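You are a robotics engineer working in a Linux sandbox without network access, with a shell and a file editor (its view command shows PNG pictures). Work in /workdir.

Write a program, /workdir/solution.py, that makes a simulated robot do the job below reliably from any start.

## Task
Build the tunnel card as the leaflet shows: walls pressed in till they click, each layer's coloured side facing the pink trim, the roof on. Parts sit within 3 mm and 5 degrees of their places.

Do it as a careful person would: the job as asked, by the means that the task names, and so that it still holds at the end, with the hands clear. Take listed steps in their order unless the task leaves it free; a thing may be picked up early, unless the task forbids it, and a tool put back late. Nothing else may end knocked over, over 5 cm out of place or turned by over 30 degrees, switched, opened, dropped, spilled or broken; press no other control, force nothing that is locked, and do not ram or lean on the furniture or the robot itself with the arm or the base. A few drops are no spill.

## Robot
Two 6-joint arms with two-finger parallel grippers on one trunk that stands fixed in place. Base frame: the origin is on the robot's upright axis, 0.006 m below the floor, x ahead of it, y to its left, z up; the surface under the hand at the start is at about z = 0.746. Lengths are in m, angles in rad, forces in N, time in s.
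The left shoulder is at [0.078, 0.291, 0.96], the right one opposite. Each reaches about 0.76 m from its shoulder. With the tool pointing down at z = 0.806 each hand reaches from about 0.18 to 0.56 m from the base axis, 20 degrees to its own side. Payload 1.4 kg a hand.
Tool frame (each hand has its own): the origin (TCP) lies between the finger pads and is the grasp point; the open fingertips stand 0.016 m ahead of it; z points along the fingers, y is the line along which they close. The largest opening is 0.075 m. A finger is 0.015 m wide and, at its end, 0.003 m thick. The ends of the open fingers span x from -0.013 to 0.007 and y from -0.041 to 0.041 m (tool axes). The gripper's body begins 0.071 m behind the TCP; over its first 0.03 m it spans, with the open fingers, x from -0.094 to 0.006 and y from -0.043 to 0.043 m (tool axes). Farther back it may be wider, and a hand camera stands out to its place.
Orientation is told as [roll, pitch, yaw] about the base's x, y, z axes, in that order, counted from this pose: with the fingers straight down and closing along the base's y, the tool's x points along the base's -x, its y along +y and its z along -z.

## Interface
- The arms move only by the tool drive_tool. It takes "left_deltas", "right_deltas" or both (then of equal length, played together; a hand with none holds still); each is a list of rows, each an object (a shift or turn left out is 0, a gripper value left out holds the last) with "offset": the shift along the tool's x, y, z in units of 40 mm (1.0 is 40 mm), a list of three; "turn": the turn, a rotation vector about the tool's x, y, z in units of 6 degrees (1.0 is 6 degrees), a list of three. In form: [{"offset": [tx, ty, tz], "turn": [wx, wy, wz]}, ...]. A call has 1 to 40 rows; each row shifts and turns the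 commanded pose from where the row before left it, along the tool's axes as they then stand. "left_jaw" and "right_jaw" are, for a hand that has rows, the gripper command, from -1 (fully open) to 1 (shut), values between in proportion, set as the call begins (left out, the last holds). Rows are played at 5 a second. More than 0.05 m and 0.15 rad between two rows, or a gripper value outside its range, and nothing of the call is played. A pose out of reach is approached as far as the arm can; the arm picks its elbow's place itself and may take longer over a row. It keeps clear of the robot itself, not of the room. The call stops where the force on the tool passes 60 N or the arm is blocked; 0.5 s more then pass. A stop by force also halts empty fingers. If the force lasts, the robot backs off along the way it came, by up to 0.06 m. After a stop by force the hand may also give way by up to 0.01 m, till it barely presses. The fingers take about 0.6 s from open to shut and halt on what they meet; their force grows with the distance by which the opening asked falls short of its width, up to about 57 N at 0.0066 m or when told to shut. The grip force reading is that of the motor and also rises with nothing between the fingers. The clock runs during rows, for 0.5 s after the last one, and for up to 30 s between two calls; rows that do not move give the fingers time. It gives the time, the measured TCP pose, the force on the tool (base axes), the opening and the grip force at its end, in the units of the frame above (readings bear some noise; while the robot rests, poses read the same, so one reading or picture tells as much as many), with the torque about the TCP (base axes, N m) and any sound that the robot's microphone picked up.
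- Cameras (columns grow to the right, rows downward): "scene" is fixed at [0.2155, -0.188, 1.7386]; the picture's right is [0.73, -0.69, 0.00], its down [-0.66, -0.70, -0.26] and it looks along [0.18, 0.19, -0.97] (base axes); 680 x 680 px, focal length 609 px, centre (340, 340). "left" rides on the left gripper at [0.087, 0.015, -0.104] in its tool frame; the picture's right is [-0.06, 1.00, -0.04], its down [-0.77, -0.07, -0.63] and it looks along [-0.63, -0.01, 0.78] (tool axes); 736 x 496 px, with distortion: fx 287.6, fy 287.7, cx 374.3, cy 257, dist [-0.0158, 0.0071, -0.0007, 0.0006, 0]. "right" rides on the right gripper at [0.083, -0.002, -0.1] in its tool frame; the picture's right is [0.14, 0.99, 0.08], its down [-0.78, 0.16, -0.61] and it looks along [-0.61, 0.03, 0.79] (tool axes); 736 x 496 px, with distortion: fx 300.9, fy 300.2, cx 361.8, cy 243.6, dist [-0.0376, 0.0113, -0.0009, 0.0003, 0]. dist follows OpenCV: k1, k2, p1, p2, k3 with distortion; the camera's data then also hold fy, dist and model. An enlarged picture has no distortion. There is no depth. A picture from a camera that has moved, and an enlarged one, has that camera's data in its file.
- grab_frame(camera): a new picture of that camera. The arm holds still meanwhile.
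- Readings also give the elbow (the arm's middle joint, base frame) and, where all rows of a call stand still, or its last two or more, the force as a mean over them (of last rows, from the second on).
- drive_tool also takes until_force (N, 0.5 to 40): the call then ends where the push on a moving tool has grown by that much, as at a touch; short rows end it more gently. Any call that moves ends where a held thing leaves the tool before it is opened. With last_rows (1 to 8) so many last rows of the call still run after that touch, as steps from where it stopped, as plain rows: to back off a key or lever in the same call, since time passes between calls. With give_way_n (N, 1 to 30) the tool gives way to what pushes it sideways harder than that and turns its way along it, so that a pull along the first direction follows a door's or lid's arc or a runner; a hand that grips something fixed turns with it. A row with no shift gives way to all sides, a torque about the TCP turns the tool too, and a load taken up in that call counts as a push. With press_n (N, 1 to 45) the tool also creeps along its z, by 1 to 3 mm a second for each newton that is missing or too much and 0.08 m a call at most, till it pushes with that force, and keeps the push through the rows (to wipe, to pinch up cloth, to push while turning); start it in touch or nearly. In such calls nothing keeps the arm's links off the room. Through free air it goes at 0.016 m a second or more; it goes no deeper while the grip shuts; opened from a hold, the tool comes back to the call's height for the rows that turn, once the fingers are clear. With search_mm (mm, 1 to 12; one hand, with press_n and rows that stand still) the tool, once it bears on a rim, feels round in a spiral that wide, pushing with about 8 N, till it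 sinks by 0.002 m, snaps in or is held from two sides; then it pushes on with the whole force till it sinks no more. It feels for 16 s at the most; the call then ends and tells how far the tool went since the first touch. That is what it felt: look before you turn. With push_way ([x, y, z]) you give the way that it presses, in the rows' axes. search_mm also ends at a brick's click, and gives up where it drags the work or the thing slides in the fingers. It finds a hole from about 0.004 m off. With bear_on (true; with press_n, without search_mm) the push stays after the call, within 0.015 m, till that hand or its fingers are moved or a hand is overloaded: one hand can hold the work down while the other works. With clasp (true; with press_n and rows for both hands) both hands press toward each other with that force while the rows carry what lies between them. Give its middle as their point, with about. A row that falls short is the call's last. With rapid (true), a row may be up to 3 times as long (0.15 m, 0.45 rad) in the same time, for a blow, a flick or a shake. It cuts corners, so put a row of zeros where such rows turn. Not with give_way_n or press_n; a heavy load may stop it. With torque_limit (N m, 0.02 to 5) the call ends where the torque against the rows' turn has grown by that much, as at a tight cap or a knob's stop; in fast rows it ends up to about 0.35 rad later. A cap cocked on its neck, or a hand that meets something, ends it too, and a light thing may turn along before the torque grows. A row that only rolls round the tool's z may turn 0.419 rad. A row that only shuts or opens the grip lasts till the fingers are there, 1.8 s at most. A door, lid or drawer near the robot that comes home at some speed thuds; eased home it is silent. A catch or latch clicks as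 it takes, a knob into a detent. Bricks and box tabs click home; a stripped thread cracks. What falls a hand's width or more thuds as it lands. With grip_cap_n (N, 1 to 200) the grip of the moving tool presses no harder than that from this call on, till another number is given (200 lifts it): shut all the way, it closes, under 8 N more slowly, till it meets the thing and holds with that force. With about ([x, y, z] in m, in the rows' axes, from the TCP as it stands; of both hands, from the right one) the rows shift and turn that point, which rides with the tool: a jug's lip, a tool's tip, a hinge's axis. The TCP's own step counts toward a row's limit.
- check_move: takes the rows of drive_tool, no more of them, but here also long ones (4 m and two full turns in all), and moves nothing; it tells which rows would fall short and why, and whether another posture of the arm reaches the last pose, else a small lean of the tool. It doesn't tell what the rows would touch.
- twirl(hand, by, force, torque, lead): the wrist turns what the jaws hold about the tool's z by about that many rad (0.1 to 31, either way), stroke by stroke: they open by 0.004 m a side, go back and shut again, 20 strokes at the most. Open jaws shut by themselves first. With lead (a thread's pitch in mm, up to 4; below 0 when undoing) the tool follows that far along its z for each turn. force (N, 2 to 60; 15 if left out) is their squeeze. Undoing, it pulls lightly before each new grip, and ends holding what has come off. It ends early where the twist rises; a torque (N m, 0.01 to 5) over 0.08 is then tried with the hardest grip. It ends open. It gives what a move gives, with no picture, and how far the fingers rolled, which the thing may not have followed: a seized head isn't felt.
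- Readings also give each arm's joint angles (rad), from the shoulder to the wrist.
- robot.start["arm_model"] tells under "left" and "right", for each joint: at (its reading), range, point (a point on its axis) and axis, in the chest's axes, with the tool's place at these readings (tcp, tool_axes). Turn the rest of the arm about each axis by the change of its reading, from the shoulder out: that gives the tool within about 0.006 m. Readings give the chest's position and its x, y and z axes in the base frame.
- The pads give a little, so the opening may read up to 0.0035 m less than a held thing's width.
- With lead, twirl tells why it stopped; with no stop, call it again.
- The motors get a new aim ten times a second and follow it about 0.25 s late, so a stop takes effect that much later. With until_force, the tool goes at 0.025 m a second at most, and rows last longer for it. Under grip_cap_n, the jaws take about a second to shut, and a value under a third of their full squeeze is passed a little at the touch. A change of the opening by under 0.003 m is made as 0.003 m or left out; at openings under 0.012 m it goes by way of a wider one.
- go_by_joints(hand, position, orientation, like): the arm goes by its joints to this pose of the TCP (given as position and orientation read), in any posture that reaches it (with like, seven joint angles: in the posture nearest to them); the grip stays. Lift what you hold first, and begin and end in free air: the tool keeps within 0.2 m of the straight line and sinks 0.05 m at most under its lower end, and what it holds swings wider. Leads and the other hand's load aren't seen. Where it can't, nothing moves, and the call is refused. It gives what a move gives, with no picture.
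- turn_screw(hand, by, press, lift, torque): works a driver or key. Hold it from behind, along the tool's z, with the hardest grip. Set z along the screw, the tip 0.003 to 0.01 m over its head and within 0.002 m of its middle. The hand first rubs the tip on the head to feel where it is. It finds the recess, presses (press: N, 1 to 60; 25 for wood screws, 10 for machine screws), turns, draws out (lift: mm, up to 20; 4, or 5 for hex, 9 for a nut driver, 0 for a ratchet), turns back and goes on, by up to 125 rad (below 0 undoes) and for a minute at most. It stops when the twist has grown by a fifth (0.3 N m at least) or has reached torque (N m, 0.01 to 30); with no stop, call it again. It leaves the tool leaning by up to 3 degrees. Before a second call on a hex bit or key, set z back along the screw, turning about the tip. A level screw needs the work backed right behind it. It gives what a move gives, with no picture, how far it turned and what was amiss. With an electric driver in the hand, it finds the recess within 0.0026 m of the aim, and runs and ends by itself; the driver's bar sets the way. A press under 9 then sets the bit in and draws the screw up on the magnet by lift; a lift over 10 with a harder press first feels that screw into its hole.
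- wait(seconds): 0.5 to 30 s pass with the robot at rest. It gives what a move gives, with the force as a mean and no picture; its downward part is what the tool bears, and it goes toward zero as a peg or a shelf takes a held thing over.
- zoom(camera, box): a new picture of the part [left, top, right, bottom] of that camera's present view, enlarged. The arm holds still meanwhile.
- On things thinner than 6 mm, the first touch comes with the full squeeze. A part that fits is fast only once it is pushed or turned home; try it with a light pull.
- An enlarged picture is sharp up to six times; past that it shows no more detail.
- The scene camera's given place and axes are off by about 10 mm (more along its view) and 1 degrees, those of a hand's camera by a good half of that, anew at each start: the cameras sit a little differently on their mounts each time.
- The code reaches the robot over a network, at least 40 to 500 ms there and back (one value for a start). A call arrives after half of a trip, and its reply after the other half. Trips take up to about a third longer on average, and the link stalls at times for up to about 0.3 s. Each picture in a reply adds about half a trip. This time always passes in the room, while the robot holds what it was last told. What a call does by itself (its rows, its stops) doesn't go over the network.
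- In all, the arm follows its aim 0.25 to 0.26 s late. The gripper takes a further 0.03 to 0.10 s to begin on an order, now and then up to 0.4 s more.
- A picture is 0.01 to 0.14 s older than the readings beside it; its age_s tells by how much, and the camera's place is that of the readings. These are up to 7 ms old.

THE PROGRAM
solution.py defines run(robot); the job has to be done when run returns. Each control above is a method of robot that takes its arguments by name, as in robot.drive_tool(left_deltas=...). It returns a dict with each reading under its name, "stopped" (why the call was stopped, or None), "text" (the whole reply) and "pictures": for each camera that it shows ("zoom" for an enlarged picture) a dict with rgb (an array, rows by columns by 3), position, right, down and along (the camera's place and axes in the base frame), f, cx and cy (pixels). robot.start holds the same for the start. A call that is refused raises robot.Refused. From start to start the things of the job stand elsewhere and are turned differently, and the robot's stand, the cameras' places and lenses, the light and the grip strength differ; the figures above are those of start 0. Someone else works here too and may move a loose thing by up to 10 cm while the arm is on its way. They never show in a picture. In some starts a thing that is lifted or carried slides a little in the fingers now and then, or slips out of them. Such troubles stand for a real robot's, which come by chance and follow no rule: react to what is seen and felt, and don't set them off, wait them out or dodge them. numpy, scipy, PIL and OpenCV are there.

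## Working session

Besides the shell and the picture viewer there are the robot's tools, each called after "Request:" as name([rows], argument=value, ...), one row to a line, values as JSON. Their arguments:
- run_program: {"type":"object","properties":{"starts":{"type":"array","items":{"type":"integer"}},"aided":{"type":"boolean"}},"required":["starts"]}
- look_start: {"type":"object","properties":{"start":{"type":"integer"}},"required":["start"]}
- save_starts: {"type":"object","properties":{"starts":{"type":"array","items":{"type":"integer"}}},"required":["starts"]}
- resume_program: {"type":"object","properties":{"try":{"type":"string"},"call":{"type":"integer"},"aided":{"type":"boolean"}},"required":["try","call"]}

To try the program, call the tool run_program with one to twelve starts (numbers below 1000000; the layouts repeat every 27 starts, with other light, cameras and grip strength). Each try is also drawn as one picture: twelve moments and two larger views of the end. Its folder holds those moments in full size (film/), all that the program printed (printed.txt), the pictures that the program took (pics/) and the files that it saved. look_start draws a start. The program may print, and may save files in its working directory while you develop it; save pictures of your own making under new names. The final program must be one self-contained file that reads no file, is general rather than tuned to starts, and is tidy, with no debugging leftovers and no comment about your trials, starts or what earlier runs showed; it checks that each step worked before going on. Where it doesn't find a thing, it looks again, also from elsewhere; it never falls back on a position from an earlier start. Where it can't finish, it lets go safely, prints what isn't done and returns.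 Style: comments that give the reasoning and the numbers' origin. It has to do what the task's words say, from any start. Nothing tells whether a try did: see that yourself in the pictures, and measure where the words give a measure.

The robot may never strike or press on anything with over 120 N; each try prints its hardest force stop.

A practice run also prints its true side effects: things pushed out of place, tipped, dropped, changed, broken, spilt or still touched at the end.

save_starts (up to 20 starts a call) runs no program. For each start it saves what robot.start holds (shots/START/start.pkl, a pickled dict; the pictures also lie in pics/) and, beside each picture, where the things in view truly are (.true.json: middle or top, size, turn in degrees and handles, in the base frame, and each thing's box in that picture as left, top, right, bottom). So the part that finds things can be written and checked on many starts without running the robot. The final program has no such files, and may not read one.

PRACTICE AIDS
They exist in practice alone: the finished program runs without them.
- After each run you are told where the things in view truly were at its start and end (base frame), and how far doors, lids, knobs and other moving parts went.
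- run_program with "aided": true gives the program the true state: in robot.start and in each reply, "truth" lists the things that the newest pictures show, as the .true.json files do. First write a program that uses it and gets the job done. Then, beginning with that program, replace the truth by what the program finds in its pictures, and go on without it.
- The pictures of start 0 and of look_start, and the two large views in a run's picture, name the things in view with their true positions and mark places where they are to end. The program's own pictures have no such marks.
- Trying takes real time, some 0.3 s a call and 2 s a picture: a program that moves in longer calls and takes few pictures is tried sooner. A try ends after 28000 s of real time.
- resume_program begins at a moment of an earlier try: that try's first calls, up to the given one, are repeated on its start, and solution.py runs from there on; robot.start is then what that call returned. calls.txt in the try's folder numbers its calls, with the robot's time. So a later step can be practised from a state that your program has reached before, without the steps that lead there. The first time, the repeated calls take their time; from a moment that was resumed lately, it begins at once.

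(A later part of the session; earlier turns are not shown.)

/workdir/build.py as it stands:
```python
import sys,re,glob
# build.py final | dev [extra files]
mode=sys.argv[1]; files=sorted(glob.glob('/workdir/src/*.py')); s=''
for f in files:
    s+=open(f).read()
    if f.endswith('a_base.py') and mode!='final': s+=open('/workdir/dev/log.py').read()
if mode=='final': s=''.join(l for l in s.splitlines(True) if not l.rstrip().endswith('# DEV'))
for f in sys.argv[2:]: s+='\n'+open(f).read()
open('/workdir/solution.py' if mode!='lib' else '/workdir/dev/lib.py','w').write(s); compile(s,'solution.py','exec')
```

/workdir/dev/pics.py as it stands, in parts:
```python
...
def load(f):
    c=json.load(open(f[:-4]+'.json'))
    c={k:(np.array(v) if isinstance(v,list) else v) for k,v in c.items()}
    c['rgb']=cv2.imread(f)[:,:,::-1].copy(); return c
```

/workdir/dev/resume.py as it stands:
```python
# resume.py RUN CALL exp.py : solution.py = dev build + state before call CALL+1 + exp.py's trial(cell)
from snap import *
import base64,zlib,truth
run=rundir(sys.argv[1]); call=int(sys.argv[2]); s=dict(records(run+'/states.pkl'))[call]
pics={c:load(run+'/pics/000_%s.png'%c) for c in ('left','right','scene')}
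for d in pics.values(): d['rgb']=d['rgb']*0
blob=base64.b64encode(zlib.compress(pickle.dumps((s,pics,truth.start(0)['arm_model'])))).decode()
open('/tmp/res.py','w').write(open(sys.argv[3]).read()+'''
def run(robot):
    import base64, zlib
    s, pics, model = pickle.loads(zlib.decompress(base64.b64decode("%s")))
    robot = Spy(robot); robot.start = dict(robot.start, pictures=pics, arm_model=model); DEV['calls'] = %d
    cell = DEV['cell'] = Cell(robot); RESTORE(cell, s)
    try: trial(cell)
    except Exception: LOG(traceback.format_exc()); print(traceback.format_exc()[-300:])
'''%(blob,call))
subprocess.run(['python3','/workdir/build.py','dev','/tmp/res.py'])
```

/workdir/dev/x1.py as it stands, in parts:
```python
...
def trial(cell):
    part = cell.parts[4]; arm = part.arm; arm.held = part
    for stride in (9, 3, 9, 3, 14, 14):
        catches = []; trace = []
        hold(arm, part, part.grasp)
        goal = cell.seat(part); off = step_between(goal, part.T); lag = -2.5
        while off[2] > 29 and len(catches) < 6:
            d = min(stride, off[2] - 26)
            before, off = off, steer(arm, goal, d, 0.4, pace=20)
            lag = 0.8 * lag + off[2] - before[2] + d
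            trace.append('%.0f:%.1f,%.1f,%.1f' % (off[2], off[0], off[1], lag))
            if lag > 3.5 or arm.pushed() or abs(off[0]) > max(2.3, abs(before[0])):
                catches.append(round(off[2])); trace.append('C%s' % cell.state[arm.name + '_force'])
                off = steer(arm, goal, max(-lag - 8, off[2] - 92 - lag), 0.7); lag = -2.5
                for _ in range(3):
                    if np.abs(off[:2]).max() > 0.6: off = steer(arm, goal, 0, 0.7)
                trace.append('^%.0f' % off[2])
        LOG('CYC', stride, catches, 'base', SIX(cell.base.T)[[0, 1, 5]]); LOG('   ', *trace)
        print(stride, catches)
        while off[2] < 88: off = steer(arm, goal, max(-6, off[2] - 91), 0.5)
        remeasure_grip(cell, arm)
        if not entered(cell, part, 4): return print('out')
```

```bash
cd /workdir && grep -v -E "locate|hunt" runs/071_start120/log.txt | cut -c1-900; cat dev/tr.py
```

```text
287 438s CYC 9 [79, 81, 83, 86, 86, 88] base [-0.66 -0.06  0.2 ]
287 438s     83:-1.2,1.0,-1.3 79:8.7,6.5,3.8 C[3.3, -1.5, 5.7] ^84 81:8.5,3.7,3.4 C[4.8, -0.1, 4.5] ^87 83:6.3,1.8,3.6 C[-2.5, -3.1, 3.9] ^90 86:8.7,5.7,3.7 C[3.7, -0.8, 4.3] ^89 86:7.3,5.2,3.6 C[-0.1, -1.5, 5.0] ^91 88:9.7,5.6,3.8 C[4.1, -0.3, 6.2] ^91
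289 438s   by parts [0.   0.49 0.76]
289 438s   by parts [0.5  0.5  0.51 0.51 0.51 0.51 0.51 0.57]
289 438s watch teal layer 0.759 [-1.45  0.74 -6.55 -0.28  0.34  0.63] slid [-4.11 -0.28 -0.24 -0.31  0.3   1.5 ] base [-1.84 -1.27  1.04] bend 12.105
322 488s CYC 3 [90, 88, 88, 89, 88, 89] base [-1.84 -1.27  1.04]
322 488s     90:3.8,0.7,0.3 C[2.2, 0.1, 2.8] ^90 89:0.0,-0.2,0.5 89:1.2,2.0,2.8 88:4.3,2.9,4.5 C[-4.1, -3.1, 4.3] ^90 90:1.6,-0.4,0.6 88:5.5,1.4,2.0 C[3.7, 0.9, 5.2] ^90 89:3.1,0.9,0.1 C[3.2, 0.1, 4.6] ^90 90:1.6,1.1,0.5 88:6.2,2.7,2.0 C[4.0, -0.2, 4.2] ^90 89:2.9,1.2,0.2 C[4.9, 0.4, 4.8] ^90
324 488s   by parts [0.51 0.51 0.52 0.52 0.52 0.52 0.53 0.53]
324 488s watch teal layer 0.877 [ 0.24  0.88 -7.53 -0.17  0.01 -0.42] slid [ 0.54  0.28 -0.46  0.14 -0.04  0.1 ] base [-2.07 -2.74  1.65] bend 1.492
354 532s CYC 9 [86, 86, 86, 87, 89, 89] base [-2.07 -2.74  1.65]
354 532s     86:10.0,6.4,3.7 C[5.6, 0.8, 6.2] ^89 86:8.6,2.5,3.2 C[3.6, 0.1, 4.3] ^89 86:6.9,2.5,3.9 C[5.0, -0.4, 4.7] ^90 87:4.4,3.7,4.4 C[1.9, -0.8, 5.6] ^91 89:9.5,3.9,4.1 C[2.5, -1.4, 6.0] ^92 89:9.0,4.9,4.0 C[1.0, -1.3, 5.0] ^91
356 532s   by parts [0.67 0.67 0.67 0.67 0.67 0.67 0.67 0.67]
356 532s   by parts [0.49 0.49 0.5  0.51 0.51 0.51 0.51 0.51]
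356 532s watch teal layer 0.935 [-0.47  1.9  -5.31 -0.12  0.11 -0.08] slid [ 1.04  1.24 -0.24  0.13 -0.15  0.17] base [-2.51 -3.84  2.7 ] bend 1.364
385 579s CYC 3 [90, 89, 90, 89, 89, 90] base [-2.51 -3.84  2.7 ]
385 579s     91:1.4,1.8,0.3 90:5.1,2.4,1.9 C[1.3, 0.1, 5.2] ^91 90:2.1,1.3,-0.0 89:6.2,2.1,2.0 C[6.6, -0.5, 6.3] ^91 90:4.0,1.3,-0.3 C[3.4, -0.5, 6.4] ^91 90:0.7,0.8,0.1 89:3.1,1.0,2.2 C[0.9, -1.5, 7.4] ^90 89:5.3,1.0,-0.2 C[3.5, -0.6, 7.6] ^90 90:-0.4,0.7,0.7 C[3.8, 0.4, 6.9] ^90
387 579s   by parts [0.54 0.54 0.54 0.54 0.54 0.54 0.55 0.55]
387 579s watch teal layer 0.891 [ 0.14  0.82 -7.05  0.23  0.13 -0.46] slid [-0.26 -1.06 -0.79  0.24  0.1   0.11] base [-2.6  -5.01  2.61] bend 1.539
401 605s CYC 14 [82, 74] base [-2.6  -5.01  2.61]
401 605s     82:18.0,2.0,4.2 C[0.1, -2.3, 7.2] ^82 74:13.6,1.7,4.2 C[6.6, -0.3, 5.2] ^80 69:-0.8,-0.6,0.7 55:-0.9,-1.3,1.0 41:0.4,-0.6,1.0 27:-0.3,-1.0,0.1
414 620s   by parts [0.45 0.45 0.47 0.48 0.48 0.49 0.52 0.52]
414 620s   by parts [0.53 0.53 0.53 0.53 0.53 0.53 0.53 0.53]
414 620s watch teal layer 0.913 [-0.06  0.16 -9.57 -0.02  0.31 -0.4 ] slid [ 0.09  0.27 -0.7   0.31  0.14  2.62] base [-3.18 -6.14  5.65] bend 2.949
419 642s CYC 14 [] base [-3.18 -6.14  5.65]
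419 642s     74:-0.8,-1.1,-1.8 61:0.3,-0.5,-0.5 46:-1.3,-1.0,-0.6 33:-0.2,-0.3,0.1 27:-0.7,-0.7,0.6
432 657s   by parts [0.53 0.53 0.53 0.53 0.53 0.6  0.63 0.63]
432 657s   by parts [0.56 0.56 0.56 0.56 0.56 0.56 0.56 0.57]
432 657s watch teal layer 0.71 [ -0.45  -4.33 -11.16   0.86  -0.15   0.52] slid [ 2.97 -4.72 -1.87  0.84 -0.13  0.4 ] base [ 1.31 -5.92  6.32] bend 3.696
# tr.py RUN first last names... : truth along the calls
import sys,pickle,glob
r=sys.argv[1]; run=sorted(glob.glob('/workdir/runs/'+(r.replace('_','_start') if '_' in r else '*_start'+r)))[-1]; f=open(run+'/calls.pkl','rb'); last=None
while True:
    try: c=pickle.load(f)
    except EOFError: break
    if int(sys.argv[2])<=c[0]<=int(sys.argv[3]) and 'truth' in c[3]:
        t=c[3]['truth']; t=t['things'] if isinstance(t,dict) else t
        s=' | '.join('%s %s y%d t%d z%s'%(n,[round(v*1000) for v in x['centre']],x['yaw'],x['tilt'],[round(v*1000) for v in x['foot_top_z']]) for n in sys.argv[4:] for x in t if n in x['name'])
        if s!=last: print(c[0],c[1][:5],s)
        last=s
```

```bash
cd /workdir && python3 - <<'EOF'
import pickle,numpy as np
f=open('runs/071_start120/calls.pkl','rb')
while True:
    try: c=pickle.load(f)
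    except EOFError: break
    if 'truth' in c[3] and (c[0]<300 or 385<c[0]<420):
        t=c[3]['truth']; t=t['things'] if isinstance(t,dict) else t
        x=[x for x in t if 'teal' in x['name']]; b=[x for x in t if 'base' in x['name']]
        if c[0]==258: print(x)
        if x and 'left_position' in c[3]: x=x[0]; print(c[0],np.round(np.array(x['centre'])*1000,1),x['yaw'],x['tilt'],np.round(np.array(x['foot_top_z'])*1000,1),'tool',np.round(np.array(c[3]['left_position'])*1000,1),c[3]['left_force'],np.round(np.array(b[0]['centre'])*1000,1) if b else '')
EOF
grep -h "plan" runs/070_*/log.txt | grep layer | cut -d' ' -f4- | sort | cut -c1-100
```

```text
257 [466. -26. 877.] -95.0 0 [825. 929.] tool [397.8  77.3 946.8] [-3.2, 1.6, -0.7] [458. -26. 754.]
[{'name': 'teal tree layer', 'centre': [0.471, -0.021, 0.875], 'size': [0.116, 0.003, 0.087], 'yaw': -95.0, 'tilt': 16, 'foot_top_z': [0.824, 0.926]}]
258 [471. -21. 875.] -95.0 16 [824. 926.] tool [397.8  77.3 946.8] [-4.0, 1.8, -0.1] [459. -25. 757.]
259 [462. -28. 876.] -95.0 1 [824. 928.] tool [397.8  77.3 946.8] [-5.3, 2.0, -0.4] [455. -28. 754.]
260 [463. -27. 878.] -95.0 1 [826. 930.] tool [397.8  77.3 946.8] [-3.9, 1.9, -0.8] [455. -28. 754.]
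261 [464. -27. 878.] -95.0 2 [826. 929.] tool [397.8  77.3 946.8] [-3.8, 1.5, -1.6] [455. -27. 754.]
262 [466. -27. 878.] -95.0 5 [826. 929.] tool [397.8  77.3 946.8] [-4.0, 2.5, -0.8] [455. -27. 754.]
263 [469. -24. 877.] -95.0 20 [826. 927.] tool [397.8  77.3 946.8] [-4.3, 2.5, -1.2] [456. -27. 757.]
264 [463. -27. 878.] -95.0 1 [826. 930.] tool [397.8  77.3 946.8] [-3.8, 2.4, -1.8] [456. -27. 754.]
265 [463. -26. 880.] -95.0 2 [828. 932.] tool [397.8  77.3 946.8] [-4.9, 1.5, -1.0] [456. -27. 754.]
266 [463. -26. 880.] -95.0 1 [828. 932.] tool [397.8  77.2 946.8] [-3.6, 1.2, -2.3] [456. -27. 754.]
267 [464. -26. 880.] -95.0 2 [828. 932.] tool [397.8  77.2 946.8] [-3.6, 2.8, -1.1] [456. -26. 754.]
268 [469. -25. 879.] -96.0 16 [828. 930.] tool [397.8  77.3 946.8] [-4.2, 1.8, -0.2] [456. -26. 755.]
269 [464. -26. 882.] -95.0 0 [830. 934.] tool [397.8  77.2 946.8] [-4.2, 2.5, -1.5] [457. -26. 754.]
270 [464. -26. 883.] -95.0 0 [832. 935.] tool [397.8  77.2 946.8] [-4.1, 1.4, -1.2] [457. -26. 754.]
271 [464. -26. 883.] -95.0 0 [832. 935.] tool [397.8  77.3 946.8] [-3.8, 2.0, -2.0] [457. -26. 754.]
272 [466. -26. 883.] -95.0 3 [831. 935.] tool [397.8  77.2 946.8] [-4.3, 0.9, -0.8] [457. -26. 754.]
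273 [470. -22. 882.] -95.0 15 [831. 934.] tool [397.8  77.2 946.8] [-3.1, 2.3, -0.6] [457. -26. 757.]
274 [464. -27. 884.] -95.0 2 [833. 936.] tool [397.8  77.2 946.8] [-4.6, 2.7, -0.3] [458. -26. 754.]
275 [464. -27. 882.] -95.0 2 [830. 934.] tool [397.8  77.3 946.8] [-3.8, 2.0, -1.1] [458. -26. 754.]
276 [465. -27. 882.] -95.0 1 [830. 934.] tool [397.8  77.2 946.8] [-3.4, 1.8, -1.6] [458. -26. 754.]
277 [465. -26. 882.] -95.0 1 [830. 934.] tool [397.8  77.2 946.8] [-4.1, 1.5, -1.9] [458. -26. 754.]
278 [470. -22. 882.] -95.0 10 [830. 933.] tool [397.8  77.2 946.8] [-3.5, 2.1, -1.4] [458. -26. 757.]
279 [464. -27. 882.] -95.0 3 [831. 934.] tool [397.8  77.2 946.8] [-4.0, 2.7, -1.6] [458. -27. 754.]
280 [464. -27. 885.] -95.0 2 [834. 937.] tool [397.8  77.2 946.8] [-3.4, 2.3, -1.4] [458. -27. 754.]
281 [465. -27. 883.] -95.0 2 [831. 935.] tool [397.8  77.2 946.8] [-4.1, 1.7, -1.1] [458. -27. 754.]
282 [465. -26. 884.] -95.0 1 [833. 936.] tool [397.8  77.2 946.8] [-3.9, 2.1, -1.3] [458. -26. 754.]
283 [471. -22. 884.] -95.0 18 [833. 934.] tool [397.8  77.2 946.8] [-4.0, 2.3, -0.9] [458. -26. 757.]
284 [463. -27. 884.] -95.0 4 [833. 936.] tool [397.8  77.2 946.8] [-3.2, 2.4, 0.4] [457. -27. 754.]
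285 [464. -27. 884.] -95.0 1 [832. 936.] tool [397.8  77.2 946.8] [-2.8, 2.2, -1.0] [457. -27. 754.]
286 [465. -27. 884.] -95.0 2 [832. 936.] tool [397.8  77.2 946.8] [-3.7, 2.2, -0.7] [457. -27. 754.]
287 [467. -27. 884.] -95.0 6 [832. 936.] tool [397.8  77.2 946.8] [-3.4, 1.4, -1.0] [457. -27. 754.]
290 [468. -27. 884.] -95.0 7 [832. 936.] tool [397.8  77.2 946.8] [-3.8, 1.3, -0.6] [457. -27. 754.]
291 [465. -26. 884.] -95.0 1 [832. 936.] tool [397.8  77.2 946.8] [-3.6, 2.8, -0.1] [457. -27. 754.]
292 [464. -26. 884.] -94.0 3 [832. 936.] tool [397.8  77.2 946.8] [-4.5, 2.1, -0.6] [457. -27. 754.]
293 [464. -26. 884.] -94.0 2 [832. 936.] tool [397.8  77.2 946.8] [-2.9, 2.5, -0.1] [457. -27. 754.]
294 [464. -26. 884.] -94.0 2 [832. 936.] tool [397.8  77.2 946.8] [-3.5, 2.3, -1.4] [457. -26. 754.]
295 [466. -25. 884.] -94.0 2 [832. 936.] tool [397.8  77.2 946.8] [-3.6, 2.1, -0.1] [457. -26. 754.]
296 [468. -25. 884.] -94.0 7 [832. 936.] tool [397.8  77.2 946.8] [-4.2, 2.8, -2.1] [457. -26. 755.]
297 [464. -26. 884.] -94.0 4 [832. 936.] tool [397.8  77.2 946.8] [-3.9, 2.4, -0.5] [457. -26. 754.]
298 [463. -27. 884.] -94.0 5 [832. 935.] tool [397.8  77.2 946.8] [-3.5, 1.9, -1.3] [457. -27. 754.]
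299 [463. -27. 884.] -94.0 2 [832. 936.] tool [397.8  77.2 946.8] [-2.8, 2.5, 0.0] [456. -28. 754.]
388 [474. -30. 878.] -94.0 38 [831. 926.] tool [397.8  77.2 946.8] [-2.3, 2.4, -1.3] [456. -30. 754.]
389 [458. -33. 880.] -93.0 6 [828. 932.] tool [397.8  77.2 946.8] [-3.7, 2.2, -1.3] [454. -32. 754.]
390 [460. -33. 878.] -93.0 4 [826. 931.] tool [397.9  77.2 946.8] [-4.3, 2.2, -1.1] [454. -33. 754.]
391 [461. -33. 874.] -93.0 2 [822. 926.] tool [397.8  77.2 946.8] [-4.2, 2.1, 0.0] [454. -33. 754.]
392 [461. -32. 875.] -93.0 1 [823. 927.] tool [397.8  77.2 946.8] [-3.7, 2.2, -0.7] [454. -33. 754.]
393 [472. -30. 870.] -93.0 31 [821. 919.] tool [397.8  77.2 946.8] [-3.4, 1.7, -0.6] [454. -30. 754.]
394 [463. -31. 874.] -93.0 0 [822. 926.] tool [397.8  77.2 946.8] [-2.6, 2.0, -0.2] [455. -31. 754.]
395 [463. -31. 876.] -93.0 1 [824. 928.] tool [397.8  77.2 946.8] [-4.0, 1.4, -0.2] [455. -31. 754.]
396 [463. -31. 872.] -93.0 1 [820. 924.] tool [397.8  77.2 946.8] [-3.1, 2.2, -0.8] [455. -31. 754.]
397 [463. -31. 873.] -93.0 1 [821. 924.] tool [397.8  77.2 946.8] [-4.0, 2.2, -1.3] [455. -31. 754.]
398 [463. -31. 862.] -93.0 0 [810. 914.] tool [397.9  77.2 946.8] [-3.3, 1.2, -0.5] [455. -31. 754.]
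399 [463. -31. 849.] -93.0 0 [797. 901.] tool [397.9  77.2 946.8] [-3.2, 1.9, 0.0] [455. -31. 754.]
400 [463. -30. 836.] -93.0 0 [785. 888.] tool [397.8  77.2 946.8] [-2.3, 2.2, 0.4] [455. -31. 754.]
401 [463. -31. 822.] -93.0 0 [770. 874.] tool [397.8  77.2 946.8] [-2.9, 1.5, -0.5] [455. -31. 754.]
402 [463. -30. 826.] -93.0 0 [774. 878.] tool [397.8  77.2 946.8] [-3.0, 2.3, -0.2] [455. -31. 754.]
403 [463. -30. 828.] -93.0 0 [776. 880.] tool [397.9  77.2 946.8] [-3.6, 1.7, 0.0] [455. -31. 754.]
404 [463. -31. 833.] -93.0 0 [782. 885.] tool [397.9  77.2 946.8] [-3.6, 2.1, -0.4] [455. -31. 754.]
405 [463. -31. 841.] -92.0 0 [789. 893.] tool [397.9  77.2 946.8] [-3.1, 2.6, -0.2] [455. -31. 754.]
406 [463. -31. 846.] -92.0 0 [794. 897.] tool [397.9  77.2 946.8] [-3.7, 1.5, -0.5] [455. -31. 754.]
407 [463. -31. 852.] -93.0 0 [800. 904.] tool [397.9  77.2 946.8] [-3.4, 1.7, -0.1] [455. -31. 754.]
408 [463. -30. 858.] -93.0 0 [806. 910.] tool [397.9  77.2 946.8] [-3.5, 2.2, -1.1] [455. -31. 754.]
409 [463. -30. 864.] -93.0 1 [812. 916.] tool [397.9  77.2 946.8] [-3.6, 2.5, -0.5] [455. -31. 754.]
410 [463. -30. 870.] -93.0 1 [818. 922.] tool [397.9  77.2 946.8] [-3.0, 2.1, -1.7] [455. -31. 754.]
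411 [463. -30. 879.] -93.0 1 [827. 931.] tool [397.9  77.2 946.8] [-2.3, 1.0, 0.0] [455. -31. 754.]
412 [463. -31. 882.] -93.0 0 [830. 934.] tool [397.9  77.2 946.8] [-3.8, 1.6, -0.3] [455. -31. 754.]
415 [463. -31. 869.] -92.0 1 [817. 921.] tool [397.9  77.1 946.9] [-3.2, 1.9, -0.7] [455. -31. 754.]
416 [463. -31. 856.] -91.0 0 [805. 908.] tool [397.9  77.1 946.9] [-2.4, 1.5, 0.6] [455. -31. 754.]
417 [463. -31. 842.] -90.0 1 [791. 894.] tool [397.9  77.1 946.9] [-3.4, 1.8, -0.4] [455. -31. 754.]
418 [463. -31. 830.] -90.0 1 [778. 881.] tool [397.9  77.2 946.9] [-3.8, 1.8, -0.7] [455. -31. 754.]
419 [463. -31. 824.] -90.0 0 [772. 875.] tool [397.9  77.2 946.9] [-3.2, 2.0, 0.2] [455. -31. 754.]
cream layer 3.366 left (0 0 81|t18 to-90)
cream layer 3.485 right (0 0 81|t26 to90)
cream layer 4.035 left (0 0 81|t34 to-90)
cream layer 4.146 left (0 0 81|t34 to-90)
cream layer 4.44 left (0 0 81|t34 to-90)
cream layer 4.616 left (0 0 81|t42 to-90)
cream layer 4.736 left (0 0 81|t42 to-90)
cream layer 4.738 left (0 0 81|t42 to-90)
cream layer 4.886 left (0 0 81|t50 to-90)
orange layer 2.956 right (0 0 81|t10 to90)
orange layer 4.087 left (0 0 81|t42 to-90)
orange layer 4.218 right (0 0 81|t34 to90)
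orange layer 4.356 right (0 0 81|t26 to90)
orange layer 4.383 right (0 0 81|t42 to90)
orange layer 4.397 right (0 0 81|t34 to90)
orange layer 4.964 left (0 0 81|t50 to-90)
orange layer 5.399 right (0 0 81|t50 to90)
orange layer 5.92 right (0 0 81|t30 to-90 flip)
orange layer 7.864 right (0 -17 81|t38 to-90 flip)
pink layer 2.867 right (0 0 81|t2 to90)
pink layer 3.717 right (0 0 81|t18 to90)
pink layer 3.803 right (0 0 81|t26 to90)
pink layer 3.931 right (0 0 81|t26 to90)
pink layer 4.007 right (0 0 81|t34 to90)
pink layer 4.035 right (0 0 81|t26 to90)
pink layer 4.584 right (0 0 81|t42 to90)
pink layer 4.854 right (0 0 81|t18 to90)
pink layer 5.4 right (0 0 81|t22 to-90 flip)
pink layer 5.849 right (0 0 81|t58 to90)
purple layer 19.974 left (0 -34 81|t66 to-90)
purple layer 4.108 left (0 0 81|t26 to-90)
purple layer 4.287 right (0 0 81|t42 to90)
purple layer 4.546 left (0 0 81|t42 to-90)
purple layer 5.025 left (0 0 81|t50 to-90)
purple layer 6.172 left (0 0 81|t58 to-90)
purple layer 7.919 left (0 0 81|t50 to-90)
purple layer 8.665 left (0 0 81|t42 to-90)
purple layer 8.728 right (0 -51 81|t58 to90)
purple layer 9.533 left (0 -17 81|t58 to-90)
teal layer 3.089 right (0 0 81|t10 to90)
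teal layer 3.635 left (0 0 81|t26 to-90)
teal layer 4.015 right (0 0 81|t34 to90)
teal layer 4.266 right (0 0 81|t42 to90)
teal layer 4.344 right (0 0 81|t42 to90)
teal layer 4.375 right (0 0 81|t34 to90)
teal layer 4.424 right (0 0 81|t42 to90)
teal layer 4.626 left (0 0 81|t42 to-90)
teal layer 4.739 right (0 0 81|t50 to90)
teal layer 5.036 right (0 0 81|t50 to90)
```

```bash
cd /workdir/dev && grep "plan teal" ../runs/070_*/log.txt | cut -c1-120 && sed -i 's/for stride in (9, 3, 9, 3, 14, 14):/for stride, bias in ((3, 1), (9, 1), (3, 1), (9, 1), (5, 1.5), (5, 1.5), (5, -1)):/; s/goal = cell.seat(part); off/goal = cell.seat(part) @ pose((0, -bias * np.sign(part.grasp.T[1, 2]), 0)); off/; s/print(stride, catches)/print(stride, bias, catches)/' x1.py && sed -i 's/^        while off\[2\] > 29 and/        off = steer(arm, goal, 0, 0.8)\n        while off[2] > 29 and/' x1.py && tail -26 x1.py && OMP_NUM_THREADS=1 python3 resume.py 070_120 256 x1.py
```

```text
../runs/070_start108/log.txt:206 299s plan teal layer 4.424 right (0 0 81|t42 to90)
../runs/070_start120/log.txt:226 351s plan teal layer 4.344 right (0 0 81|t42 to90)
../runs/070_start121/log.txt:230 289s plan teal layer 3.089 right (0 0 81|t10 to90)
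../runs/070_start124/log.txt:316 543s plan teal layer 4.375 right (0 0 81|t34 to90)
../runs/070_start127/log.txt:264 389s plan teal layer 4.015 right (0 0 81|t34 to90)
../runs/070_start128/log.txt:216 334s plan teal layer 5.036 right (0 0 81|t50 to90)
../runs/070_start131/log.txt:272 416s plan teal layer 3.635 left (0 0 81|t26 to-90)
../runs/070_start132/log.txt:242 384s plan teal layer 4.739 right (0 0 81|t50 to90)
../runs/070_start133/log.txt:221 352s plan teal layer 4.266 right (0 0 81|t42 to90)
../runs/070_start134/log.txt:230 309s plan teal layer 4.626 left (0 0 81|t42 to-90)
def tzh(cell, part):
    t = cell.state.get('truth', []); t = t['things'] if isinstance(t, dict) else t
    return [round(x['centre'][2] * 1000, 1) for x in t if part.name[:4] in x['name'] and 'layer' in x['name']]
def trial(cell):
    part = cell.parts[4]; arm = part.arm; arm.held = part
    for stride, bias in ((3, 1), (9, 1), (3, 1), (9, 1), (5, 1.5), (5, 1.5), (5, -1)):
        catches = []; trace = []
        hold(arm, part, part.grasp)
        goal = cell.seat(part) @ pose((0, -bias * np.sign(part.grasp.T[1, 2]), 0)); off = step_between(goal, part.T); lag = -2.5
        off = steer(arm, goal, 0, 0.8)
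        while off[2] > 29 and len(catches) < 6:
            d = min(stride, off[2] - 26)
            before, off = off, steer(arm, goal, d, 0.4, pace=20)
            lag = 0.8 * lag + off[2] - before[2] + d
            trace.append('%.0f:%.1f,%.1f,%.1f' % (off[2], off[0], off[1], lag))
            if lag > 3.5 or arm.pushed() or abs(off[0]) > max(2.3, abs(before[0])):
                catches.append(round(off[2])); trace.append('C%s' % cell.state[arm.name + '_force'])
                off = steer(arm, goal, max(-lag - 8, off[2] - 92 - lag), 0.7); lag = -2.5
                for _ in range(3):
                    if np.abs(off[:2]).max() > 0.6: off = steer(arm, goal, 0, 0.7)
                trace.append('^%.0f' % off[2])
        LOG('CYC', stride, catches, 'base', SIX(cell.base.T)[[0, 1, 5]]); LOG('   ', *trace)
        print(stride, bias, catches)
        while off[2] < 88: off = steer(arm, goal, max(-6, off[2] - 91), 0.5)
        remeasure_grip(cell, arm)
        if not entered(cell, part, 4): return print('out')
```

Request:
resume_program(try="runs/070_start120", call=256, aided=true)

```text
start 120: the program ran to its end; ended at 642 s after 178 calls; force stops 0; side effects: tunnel tree is still touched; picture: runs/072_start120/film.png
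truly, at the start (base frame, m): orange sky layer middle [0.361, -0.2, 0.791], turned -96.0 degrees; purple hill layer middle [0.561, 0.148, 0.784], turned -96.0 degrees; teal tree layer middle [0.393, 0.165, 0.786], turned -96.0 degrees; pink tulip layer middle [0.444, -0.208, 0.79], turned -96.0 degrees; cream window layer middle [0.473, 0.157, 0.792], turned -95.0 degrees; tunnel card roof middle [0.537, -0.25, 0.761], turned 73.0 degrees; white grooved wall middle [0.506, 0.274, 0.798], turned 84.0 degrees; white grooved wall middle [0.373, -0.322, 0.798], turned 83.0 degrees; tunnel card base middle [0.459, -0.026, 0.754], turned -96.0 degrees; blue project board middle [0.457, -0.025, 0.753], turned -96.0 degrees
truly, at the end (base frame, m): orange sky layer middle [0.481, -0.035, 0.802], turned -89.0 degrees; purple hill layer middle [0.471, -0.034, 0.795], turned -89.0 degrees; teal tree layer middle [0.462, -0.034, 0.885], turned -89.0 degrees; pink tulip layer middle [0.444, -0.207, 0.79], turned -96.0 degrees; cream window layer middle [0.473, 0.157, 0.792], turned -95.0 degrees; tunnel card roof middle [0.537, -0.249, 0.761], turned 73.0 degrees; white grooved wall middle [0.462, 0.026, 0.802], turned 90.0 degrees; white grooved wall middle [0.463, -0.095, 0.802], turned 90.0 degrees; tunnel card base middle [0.454, -0.035, 0.754], turned -90.0 degrees; blue project board middle [0.457, -0.025, 0.753], turned -96.0 degrees; tunnel card leaflet middle [0.74, -0.075, 0.873], turned -96.0 degrees
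3 1 [89, 89, 89, 88, 88, 88]
9 1 [86, 87, 87, 85, 85, 87]
3 1 [88, 88, 88, 88, 87, 88]
9 1 [88, 87, 86, 86, 84]
5 1.5 []
out
```

```bash
cd /workdir && grep -v -E "locate|hunt|by parts" runs/072_start120/log.txt | cut -c1-700; cd dev; OMP_NUM_THREADS=1 python3 snap.py 072_120 | tail
```

```text
291 441s CYC 3 [89, 89, 89, 88, 88, 88] base [-0.66 -0.06  0.2 ]
291 441s     90:1.4,2.3,0.3 89:5.1,3.7,1.9 C[-4.9, -2.8, 2.8] ^91 90:0.1,0.1,0.5 89:4.4,1.7,1.9 C[3.5, 0.0, 4.4] ^91 90:2.0,1.2,0.5 89:3.4,1.1,2.6 C[-1.5, -2.5, 5.1] ^90 90:1.0,0.2,0.7 88:7.9,4.1,2.0 C[4.7, -0.3, 6.0] ^90 89:1.5,0.3,-0.0 88:6.4,2.8,1.6 C[3.2, -1.1, 5.3] ^90 89:0.2,0.8,0.5 89:-1.5,1.1,2.5 88:0.9,2.5,4.3 C[1.1, -2.2, 7.5] ^90
293 441s watch teal layer 0.893 [-0.18  1.24 -7.02 -0.11  0.23 -0.31] slid [ 1.4   1.04 -0.34  0.07 -0.08  0.13] base [-0.26 -2.28  0.7 ] bend 1.079
323 478s CYC 9 [86, 87, 87, 85, 85, 87] base [-0.26 -2.28  0.7 ]
323 478s     86:11.5,4.8,3.2 C[4.1, 0.5, 6.4] ^90 87:8.3,2.1,4.1 C[0.7, -0.9, 5.1] ^90 87:8.8,3.6,3.9 C[3.1, -0.6, 5.6] ^89 85:10.3,4.1,3.3 C[4.4, -0.3, 4.7] ^89 85:10.8,5.7,2.8 C[6.2, -0.4, 4.2] ^92 87:9.1,3.5,2.5 C[2.7, -1.4, 3.7] ^92
325 478s watch teal layer 0.821 [-0.19  0.82 -6.84  0.01  0.38 -0.45] slid [ 0.34 -1.37 -0.84  0.11  0.22  3.12] base [-0.43 -6.44  4.07] bend 11.227
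358 533s CYC 3 [88, 88, 88, 88, 87, 88] base [-0.43 -6.44  4.07]
358 533s     89:0.7,1.0,-0.3 88:3.4,1.8,2.1 C[-6.2, -2.4, 3.1] ^90 89:1.8,0.6,0.2 88:5.9,2.6,2.3 C[-5.8, -3.4, 2.3] ^90 89:-1.1,-0.5,0.5 88:4.7,1.6,2.7 C[4.6, -0.9, 5.1] ^90 88:5.2,0.4,-0.1 C[5.2, 0.7, 4.8] ^90 88:2.1,-0.7,-0.2 87:5.4,2.1,1.9 C[1.4, -0.7, 5.2] ^90 89:0.7,-0.1,0.1 88:5.0,1.8,2.0 C[4.1, 0.5, 4.5] ^90
360 533s watch teal layer 0.794 [-0.16  0.95 -7.1  -0.14  0.34 -0.35] slid [-1.41  0.41  0.2  -0.18  0.19  1.23] base [-2.09 -7.73  5.8 ] bend 7.593
392 574s CYC 9 [88, 87, 86, 86, 84] base [-2.09 -7.73  5.8 ]
392 574s     88:1.5,5.8,4.5 C[6.0, -0.3, 7.6] ^91 87:10.5,3.6,2.6 C[2.9, -1.1, 6.0] ^90 86:9.1,4.0,3.3 C[-5.6, -4.0, 1.8] ^90 86:10.7,4.4,3.1 C[7.4, -0.5, 5.2] ^89 84:7.9,2.7,2.6 C[-4.0, -2.9, 0.3] ^93 83:-1.7,-0.1,-2.3 74:-2.3,-0.3,-2.0 66:-0.7,-1.2,-1.0 55:-1.3,-1.0,-2.4 48:-0.6,-0.1,-0.6 37:-1.4,-0.1,-2.0 29:-0.2,-0.2,-1.0
405 588s watch teal layer 0.755 [ 2.12  0.12 -9.1   1.2   0.18  1.2 ] slid [ 1.75 -0.07 -2.24  1.04 -0.04  1.29] base [-2.54 -8.79  6.25] bend 0.98
420 625s CYC 5 [] base [-2.54 -8.79  6.25]
420 625s     85:-2.2,1.2,-2.8 83:-1.8,0.7,0.2 79:-1.0,1.4,1.0 73:-0.9,0.3,-0.4 69:-0.3,-0.4,1.5 63:0.2,-0.0,0.2 58:0.4,-0.1,-0.3 53:0.4,0.4,-0.4 48:0.1,0.5,0.3 44:0.2,0.1,0.7 40:0.5,0.2,1.4 35:0.7,-0.1,1.8 30:0.0,0.3,0.7 26:0.0,0.1,0.7
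434 641s watch teal layer 0.789 [   1.32 -124.47   -6.3    -0.33    0.31    2.38] slid [-0.6   2.45  0.44 -0.23  0.16  0.28] base [-15.77 115.13   5.16] bend 1.668
[(0, 'watch teal layer', 293), (1, 'watch teal layer', 325), (2, 'watch teal layer', 360), (3, 'watch teal layer', 405), (4, 'watch teal layer', 434)]
```

```bash
cd /workdir && for r in runs/070_*; do echo $r; grep -E "CAUGHT|watch|SLID| IN " $r/log.txt | grep -A1 CAUGHT | grep watch | sed -E 's/ +/ /g; s/\[ /[/g' | cut -d' ' -f1,4,6-12; done; echo; echo entry-watch then outcome;  for r in runs/070_*; do grep -E "CAUGHT|watch|SLID| IN " $r/log.txt | grep -B1 -A1 -E " IN (teal|purple|pink)" | grep -v -E " IN |^--" | sed -E 's/ +/ /g; s/\[ /[/g' | awk '/watch/{printf "%s %s %s %s %s %s -> ",$4,$7,$8,$9,$10,$12} /CAUGHT|SLID/{print $3,$NF}'; done | sort
```

```text
runs/070_start108
180 purple 0.821 [-0.23 -0.03 -10.44 0.13 0.65 -0.39]
256 teal 0.909 [0.47 0.79 -56.57 -0.2 0.16 -0.01]
261 teal 0.87 [-0.43 1.12 -57.1 0.36 -0.26 -0.22]
266 teal 0.872 [0.46 1.04 -56.1 -0.54 0.25 0.14]
runs/070_start120
262 teal 0.912 [-0.07 0.97 -11.26 0.31 -0.14 0.52]
267 teal 0.924 [-0.43 0.08 -7.04 -0.38 0.61 0.05]
278 teal 0.868 [1.14 1.06 -27.55 -0.05 -0.05 -0.2
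283 teal 0.886 [1.24 0.91 -27.24 -0.25 0.42 0.14]
293 teal 0.881 [1.49 0.71 -41.56 -0.13 -0.18 -0.74]
298 teal 0.913 [1. 1.09 -40.43 -0.38 0.27 0.13]
runs/070_start121
276 teal 0.95 [-0.25 0.52 -48.21 0.17 -0.04 -0.25]
285 teal 0.879 [-0.61 0.33 -59.48 -0.15 0.62 0.15]
290 teal 0.931 [0.31 0.14 -58.9 -0.15 0.57 0.05]
296 teal 0.855 [0.04 0.37 -62.63 0.28 -0.16 -0.71]
301 teal 0.849 [-1.04 0.8 -61.77 -0.09 0.3 0.41]
runs/070_start124
231 purple 0.736 [0.66 121.73 -11.98 0.15 0.32 -0.22]
284 purple 0.944 [0.3 0.53 -5.56 0.07 -0.12 0.27]
350 teal 0.923 [-0.18 -0.3 -3.85 -0.2 0.62 -0.02]
360 teal 0.849 [0.97 0.77 -22.3 -0.05 0.67 0.01]
411 pink 0.701 [-2.49 0.58 -9.26 0.2 0.51 1.64]
467 pink 0.816 [-1.94 0.6 -7.32 0.03 0.16 1.63]
runs/070_start127
332 teal 0.866 [0.4 0.73 -7.43 -0.01 0.47 -0.33]
337 teal 0.859 [0.62 0.68 -8.39 0.32 -0.23 -0.12]
342 teal 0.873 [-0.48 -0.24 -5.34 -0.03 -0.06 0.26]
runs/070_start128
367 cream 0.928 [0.17 -0.68 -1.63 0.08 -0.4 -0.39]
runs/070_start131
307 teal 0.911 [-0.61 -0.25 -8.85 -0.02 0.39 0.33]
runs/070_start132
runs/070_start133
252 teal 0.893 [0.88 -0.29 -9.9 -0.32 0.47 -0.56]
257 teal 0.863 [-2.62 5.71 -8.14 -0.46 0.58 0.62]
299 teal 0.881 [-0.44 0.65 -55.77 -0.06 0.02 0.13]
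runs/070_start134
205 purple 0.897 [-0.3 0.73 -12.47 0.29 0.39 -0.06]

entry-watch then outcome
pink [-0.04 0.71 -6.79 0.09 0.05] -> CAUGHT 87:3.3,2.4,2.6
pink [-0.45 -0.18 -7.28 -0.34 -0.02] -> SLID 31:0.0,0.0,-0.1
pink [-0.68 -0.25 -5.39 -0.04 -0. -> SLID 31:-0.6,-0.0,1.0
pink [0.1 0.51 -5.95 -0.06 0.28] -> CAUGHT 86:5.9,2.0,0.6
pink [0.11 -0.32 -6.73 -0.04 -0.11] -> SLID 28:0.3,0.0,0.3
pink [0.11 0.23 -6.6 0.3 -0.23] -> SLID 30:-0.4,-0.5,1.5
pink [0.17 -0.46 -7.7 -0.14 -0.23] -> SLID 30:0.3,-0.2,1.3
pink [0.36 0.16 -6.27 -0.07 -0.08] -> SLID 28:0.2,-0.1,0.0
pink [0.37 -0.09 -6.9 0.34 -0.03] -> SLID 22:-0.5,0.2,0.3
pink [0.43 -0.28 -6.58 0.15 0.07] -> SLID 30:0.2,0.6,1.2
pink [0.51 0.23 -6.16 0.27 -0.02] -> SLID 29:-0.4,0.4,-2.2
purple [-0.12 0.67 -6.21 0.05 0.1 -> SLID 27:0.3,0.2,-1.0
purple [-0.19 -0.19 -6.59 -0.18 -0.03] -> SLID 24:0.0,0.6,-0.6
purple [-0.22 0.17 -8.02 -0.17 0.29] -> CAUGHT 90:2.3,-0.5,4.0
purple [0.11 0.27 -7.08 -0.2 0.03] -> CAUGHT 82:3.0,-1.3,5.0
purple [0.28 -0.13 -9.26 -0.15 -0.12] -> CAUGHT 79:3.7,-1.8,4.3
purple [0.33 0.75 -6.32 -0.2 0.25] -> SLID 28:1.4,-0.5,-1.5
purple [0.43 0.06 -6.17 -0.12 -0.03] -> CAUGHT 82:2.8,-0.1,4.7
purple [0.46 -0.12 -6.57 0.06 0.1 -> SLID 28:0.3,0.3,0.7
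purple [0.5 -0.01 -8.18 -0.03 -0.08] -> SLID 28:-0.3,0.2,-1.5
purple [0.52 0.19 -5.03 -0.06 0.11] -> SLID 22:-0.2,0.3,0.3
purple [0.55 -0.61 -7.52 0.01 -0.01] -> SLID 37:0.2,-0.5,-0.1
teal [-0.06 -0.42 -6.78 0.16 0.29] -> SLID 26:-0.1,-0.5,-0.0
teal [-0.06 0.74 -5.99 0.22 0.09] -> CAUGHT 85:3.3,2.4,3.4
teal [-0.16 0.48 -5.61 -0.04 0.21] -> CAUGHT 88:3.9,1.8,2.6
teal [-0.19 0.21 -4.49 0.05 0.16] -> CAUGHT 48:1.9,0.6,2.6
teal [-0.21 0.59 -6.63 0.06 0.07] -> CAUGHT 38:2.5,1.1,2.5
teal [-0.22 0.46 -9.18 0.12 0.11] -> SLID 30:-0.2,-0.2,0.2
teal [0.02 0.43 -6.47 0.01 0.32] -> CAUGHT 86:2.4,0.4,3.0
teal [0.03 0.55 -5.41 0.25 0.37] -> CAUGHT 89:6.9,1.5,3.3
teal [0.15 -0.38 -8.46 0.15 -0.08] -> SLID 25:0.2,-1.1,-0.4
teal [0.27 0.5 -5.99 0.18 0.07] -> CAUGHT 85:4.5,3.9,2.4
teal [0.64 -0.4 -5.91 -0.06 -0.12] -> CAUGHT 38:-0.2,2.2,4.4
```

```bash
cd /workdir && for r in runs/06[0125]_*; do [ -f $r/log.txt ] && grep -E "watch teal| IN teal|PLACED teal" $r/log.txt | grep -B1 -A1 -E " IN teal" | grep -v -E " IN |^--" | sed -E 's/ +/ /g; s/\[ /[/g; s/ \]/]/g' | awk '/watch/{printf "%s %s %s %s %s %s -> ",$8,$7,$9,$10,$11,$12} /PLACED/{print "h",$9,"bow",$NF}'; done | sort -n
```

```text
-0.89 [-0.3 -3.06 -0.41 -0.27 0.85] -> h 0.1 bow 0.16
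-0.7 [-0.09 -2.58 -0.15 -0.02 -0.17] -> h 86.06 bow 1.454
-0.5 [-0. -7.52 -0.02 0.11 -0.22] -> h 0.19 bow 1.9
-0.48 [-0.34 -2.88 -0.09 -0.99 0.29] -> h 33.63 bow -0.169
-0.43 [0.67 -6.16 -0.02 -0.3 0.04] -> h 0.22 bow -0.099
-0.28 [-0.17 -8.78 -0.01 -0.01 -0.03] -> h 0.39 bow 2.333
-0.23 [-0.72 -8.73 -0.09 0.25 0.03] -> h 0.32 bow 1.548
-0.2 [0.07 -7.54 -0.17 0.17 0.46] -> h 0.26 bow 2.301
-0.2 [0.37 -7.43 -0. -0.19 -0.01] -> h 0.32 bow 1.488
-0.08 [0.06 -7.44 0.16 -0.52 0.11] -> h 55.9 bow 0.102
-0.05 [0.4 -5.75 0.38 -0.29 0.28] -> h 0.68 bow -0.698
-0.04 [-0.26 -3.83 0.08 -0.72 0.32] -> h 92.5 bow 0.12
-0. [-0.19 -6.32 0.01 0.14 -0.1] -> h 0.35 bow 0.132
0.07 [-0.12 -6.7 0.01 0.02 -0.01] -> h 0.33 bow 1.553
0.1 [-0.11 -6.61 0.07 0.11 0.21] -> h 0.34 bow 2.001
0.23 [0.18 -8.59 -0.04 0.17 -0.14] -> h 0.43 bow 2.446
0.41 [-0.13 -5.84 0.02 -0.19 -0.12] -> h 38.05 bow 0.709
0.48 [-0.18 -5.84 0.39 -0.31 0.31] -> h 61.66 bow -0.105
0.59 [-0.32 -3.91 0.2 -0.47 0.2] -> h 92.55 bow 0.334
0.79 [0.32 -7.82 0.06 -0.03 -0.07] -> h 86.27 bow -0.071
0.84 [0.48 -5.62 0.72 -0.4 0.07] -> h 91.28 bow 0.391
0.91 [-0.77 -6.68 0.1 -0.31 0.55] -> h 0.51 bow 2.63
```

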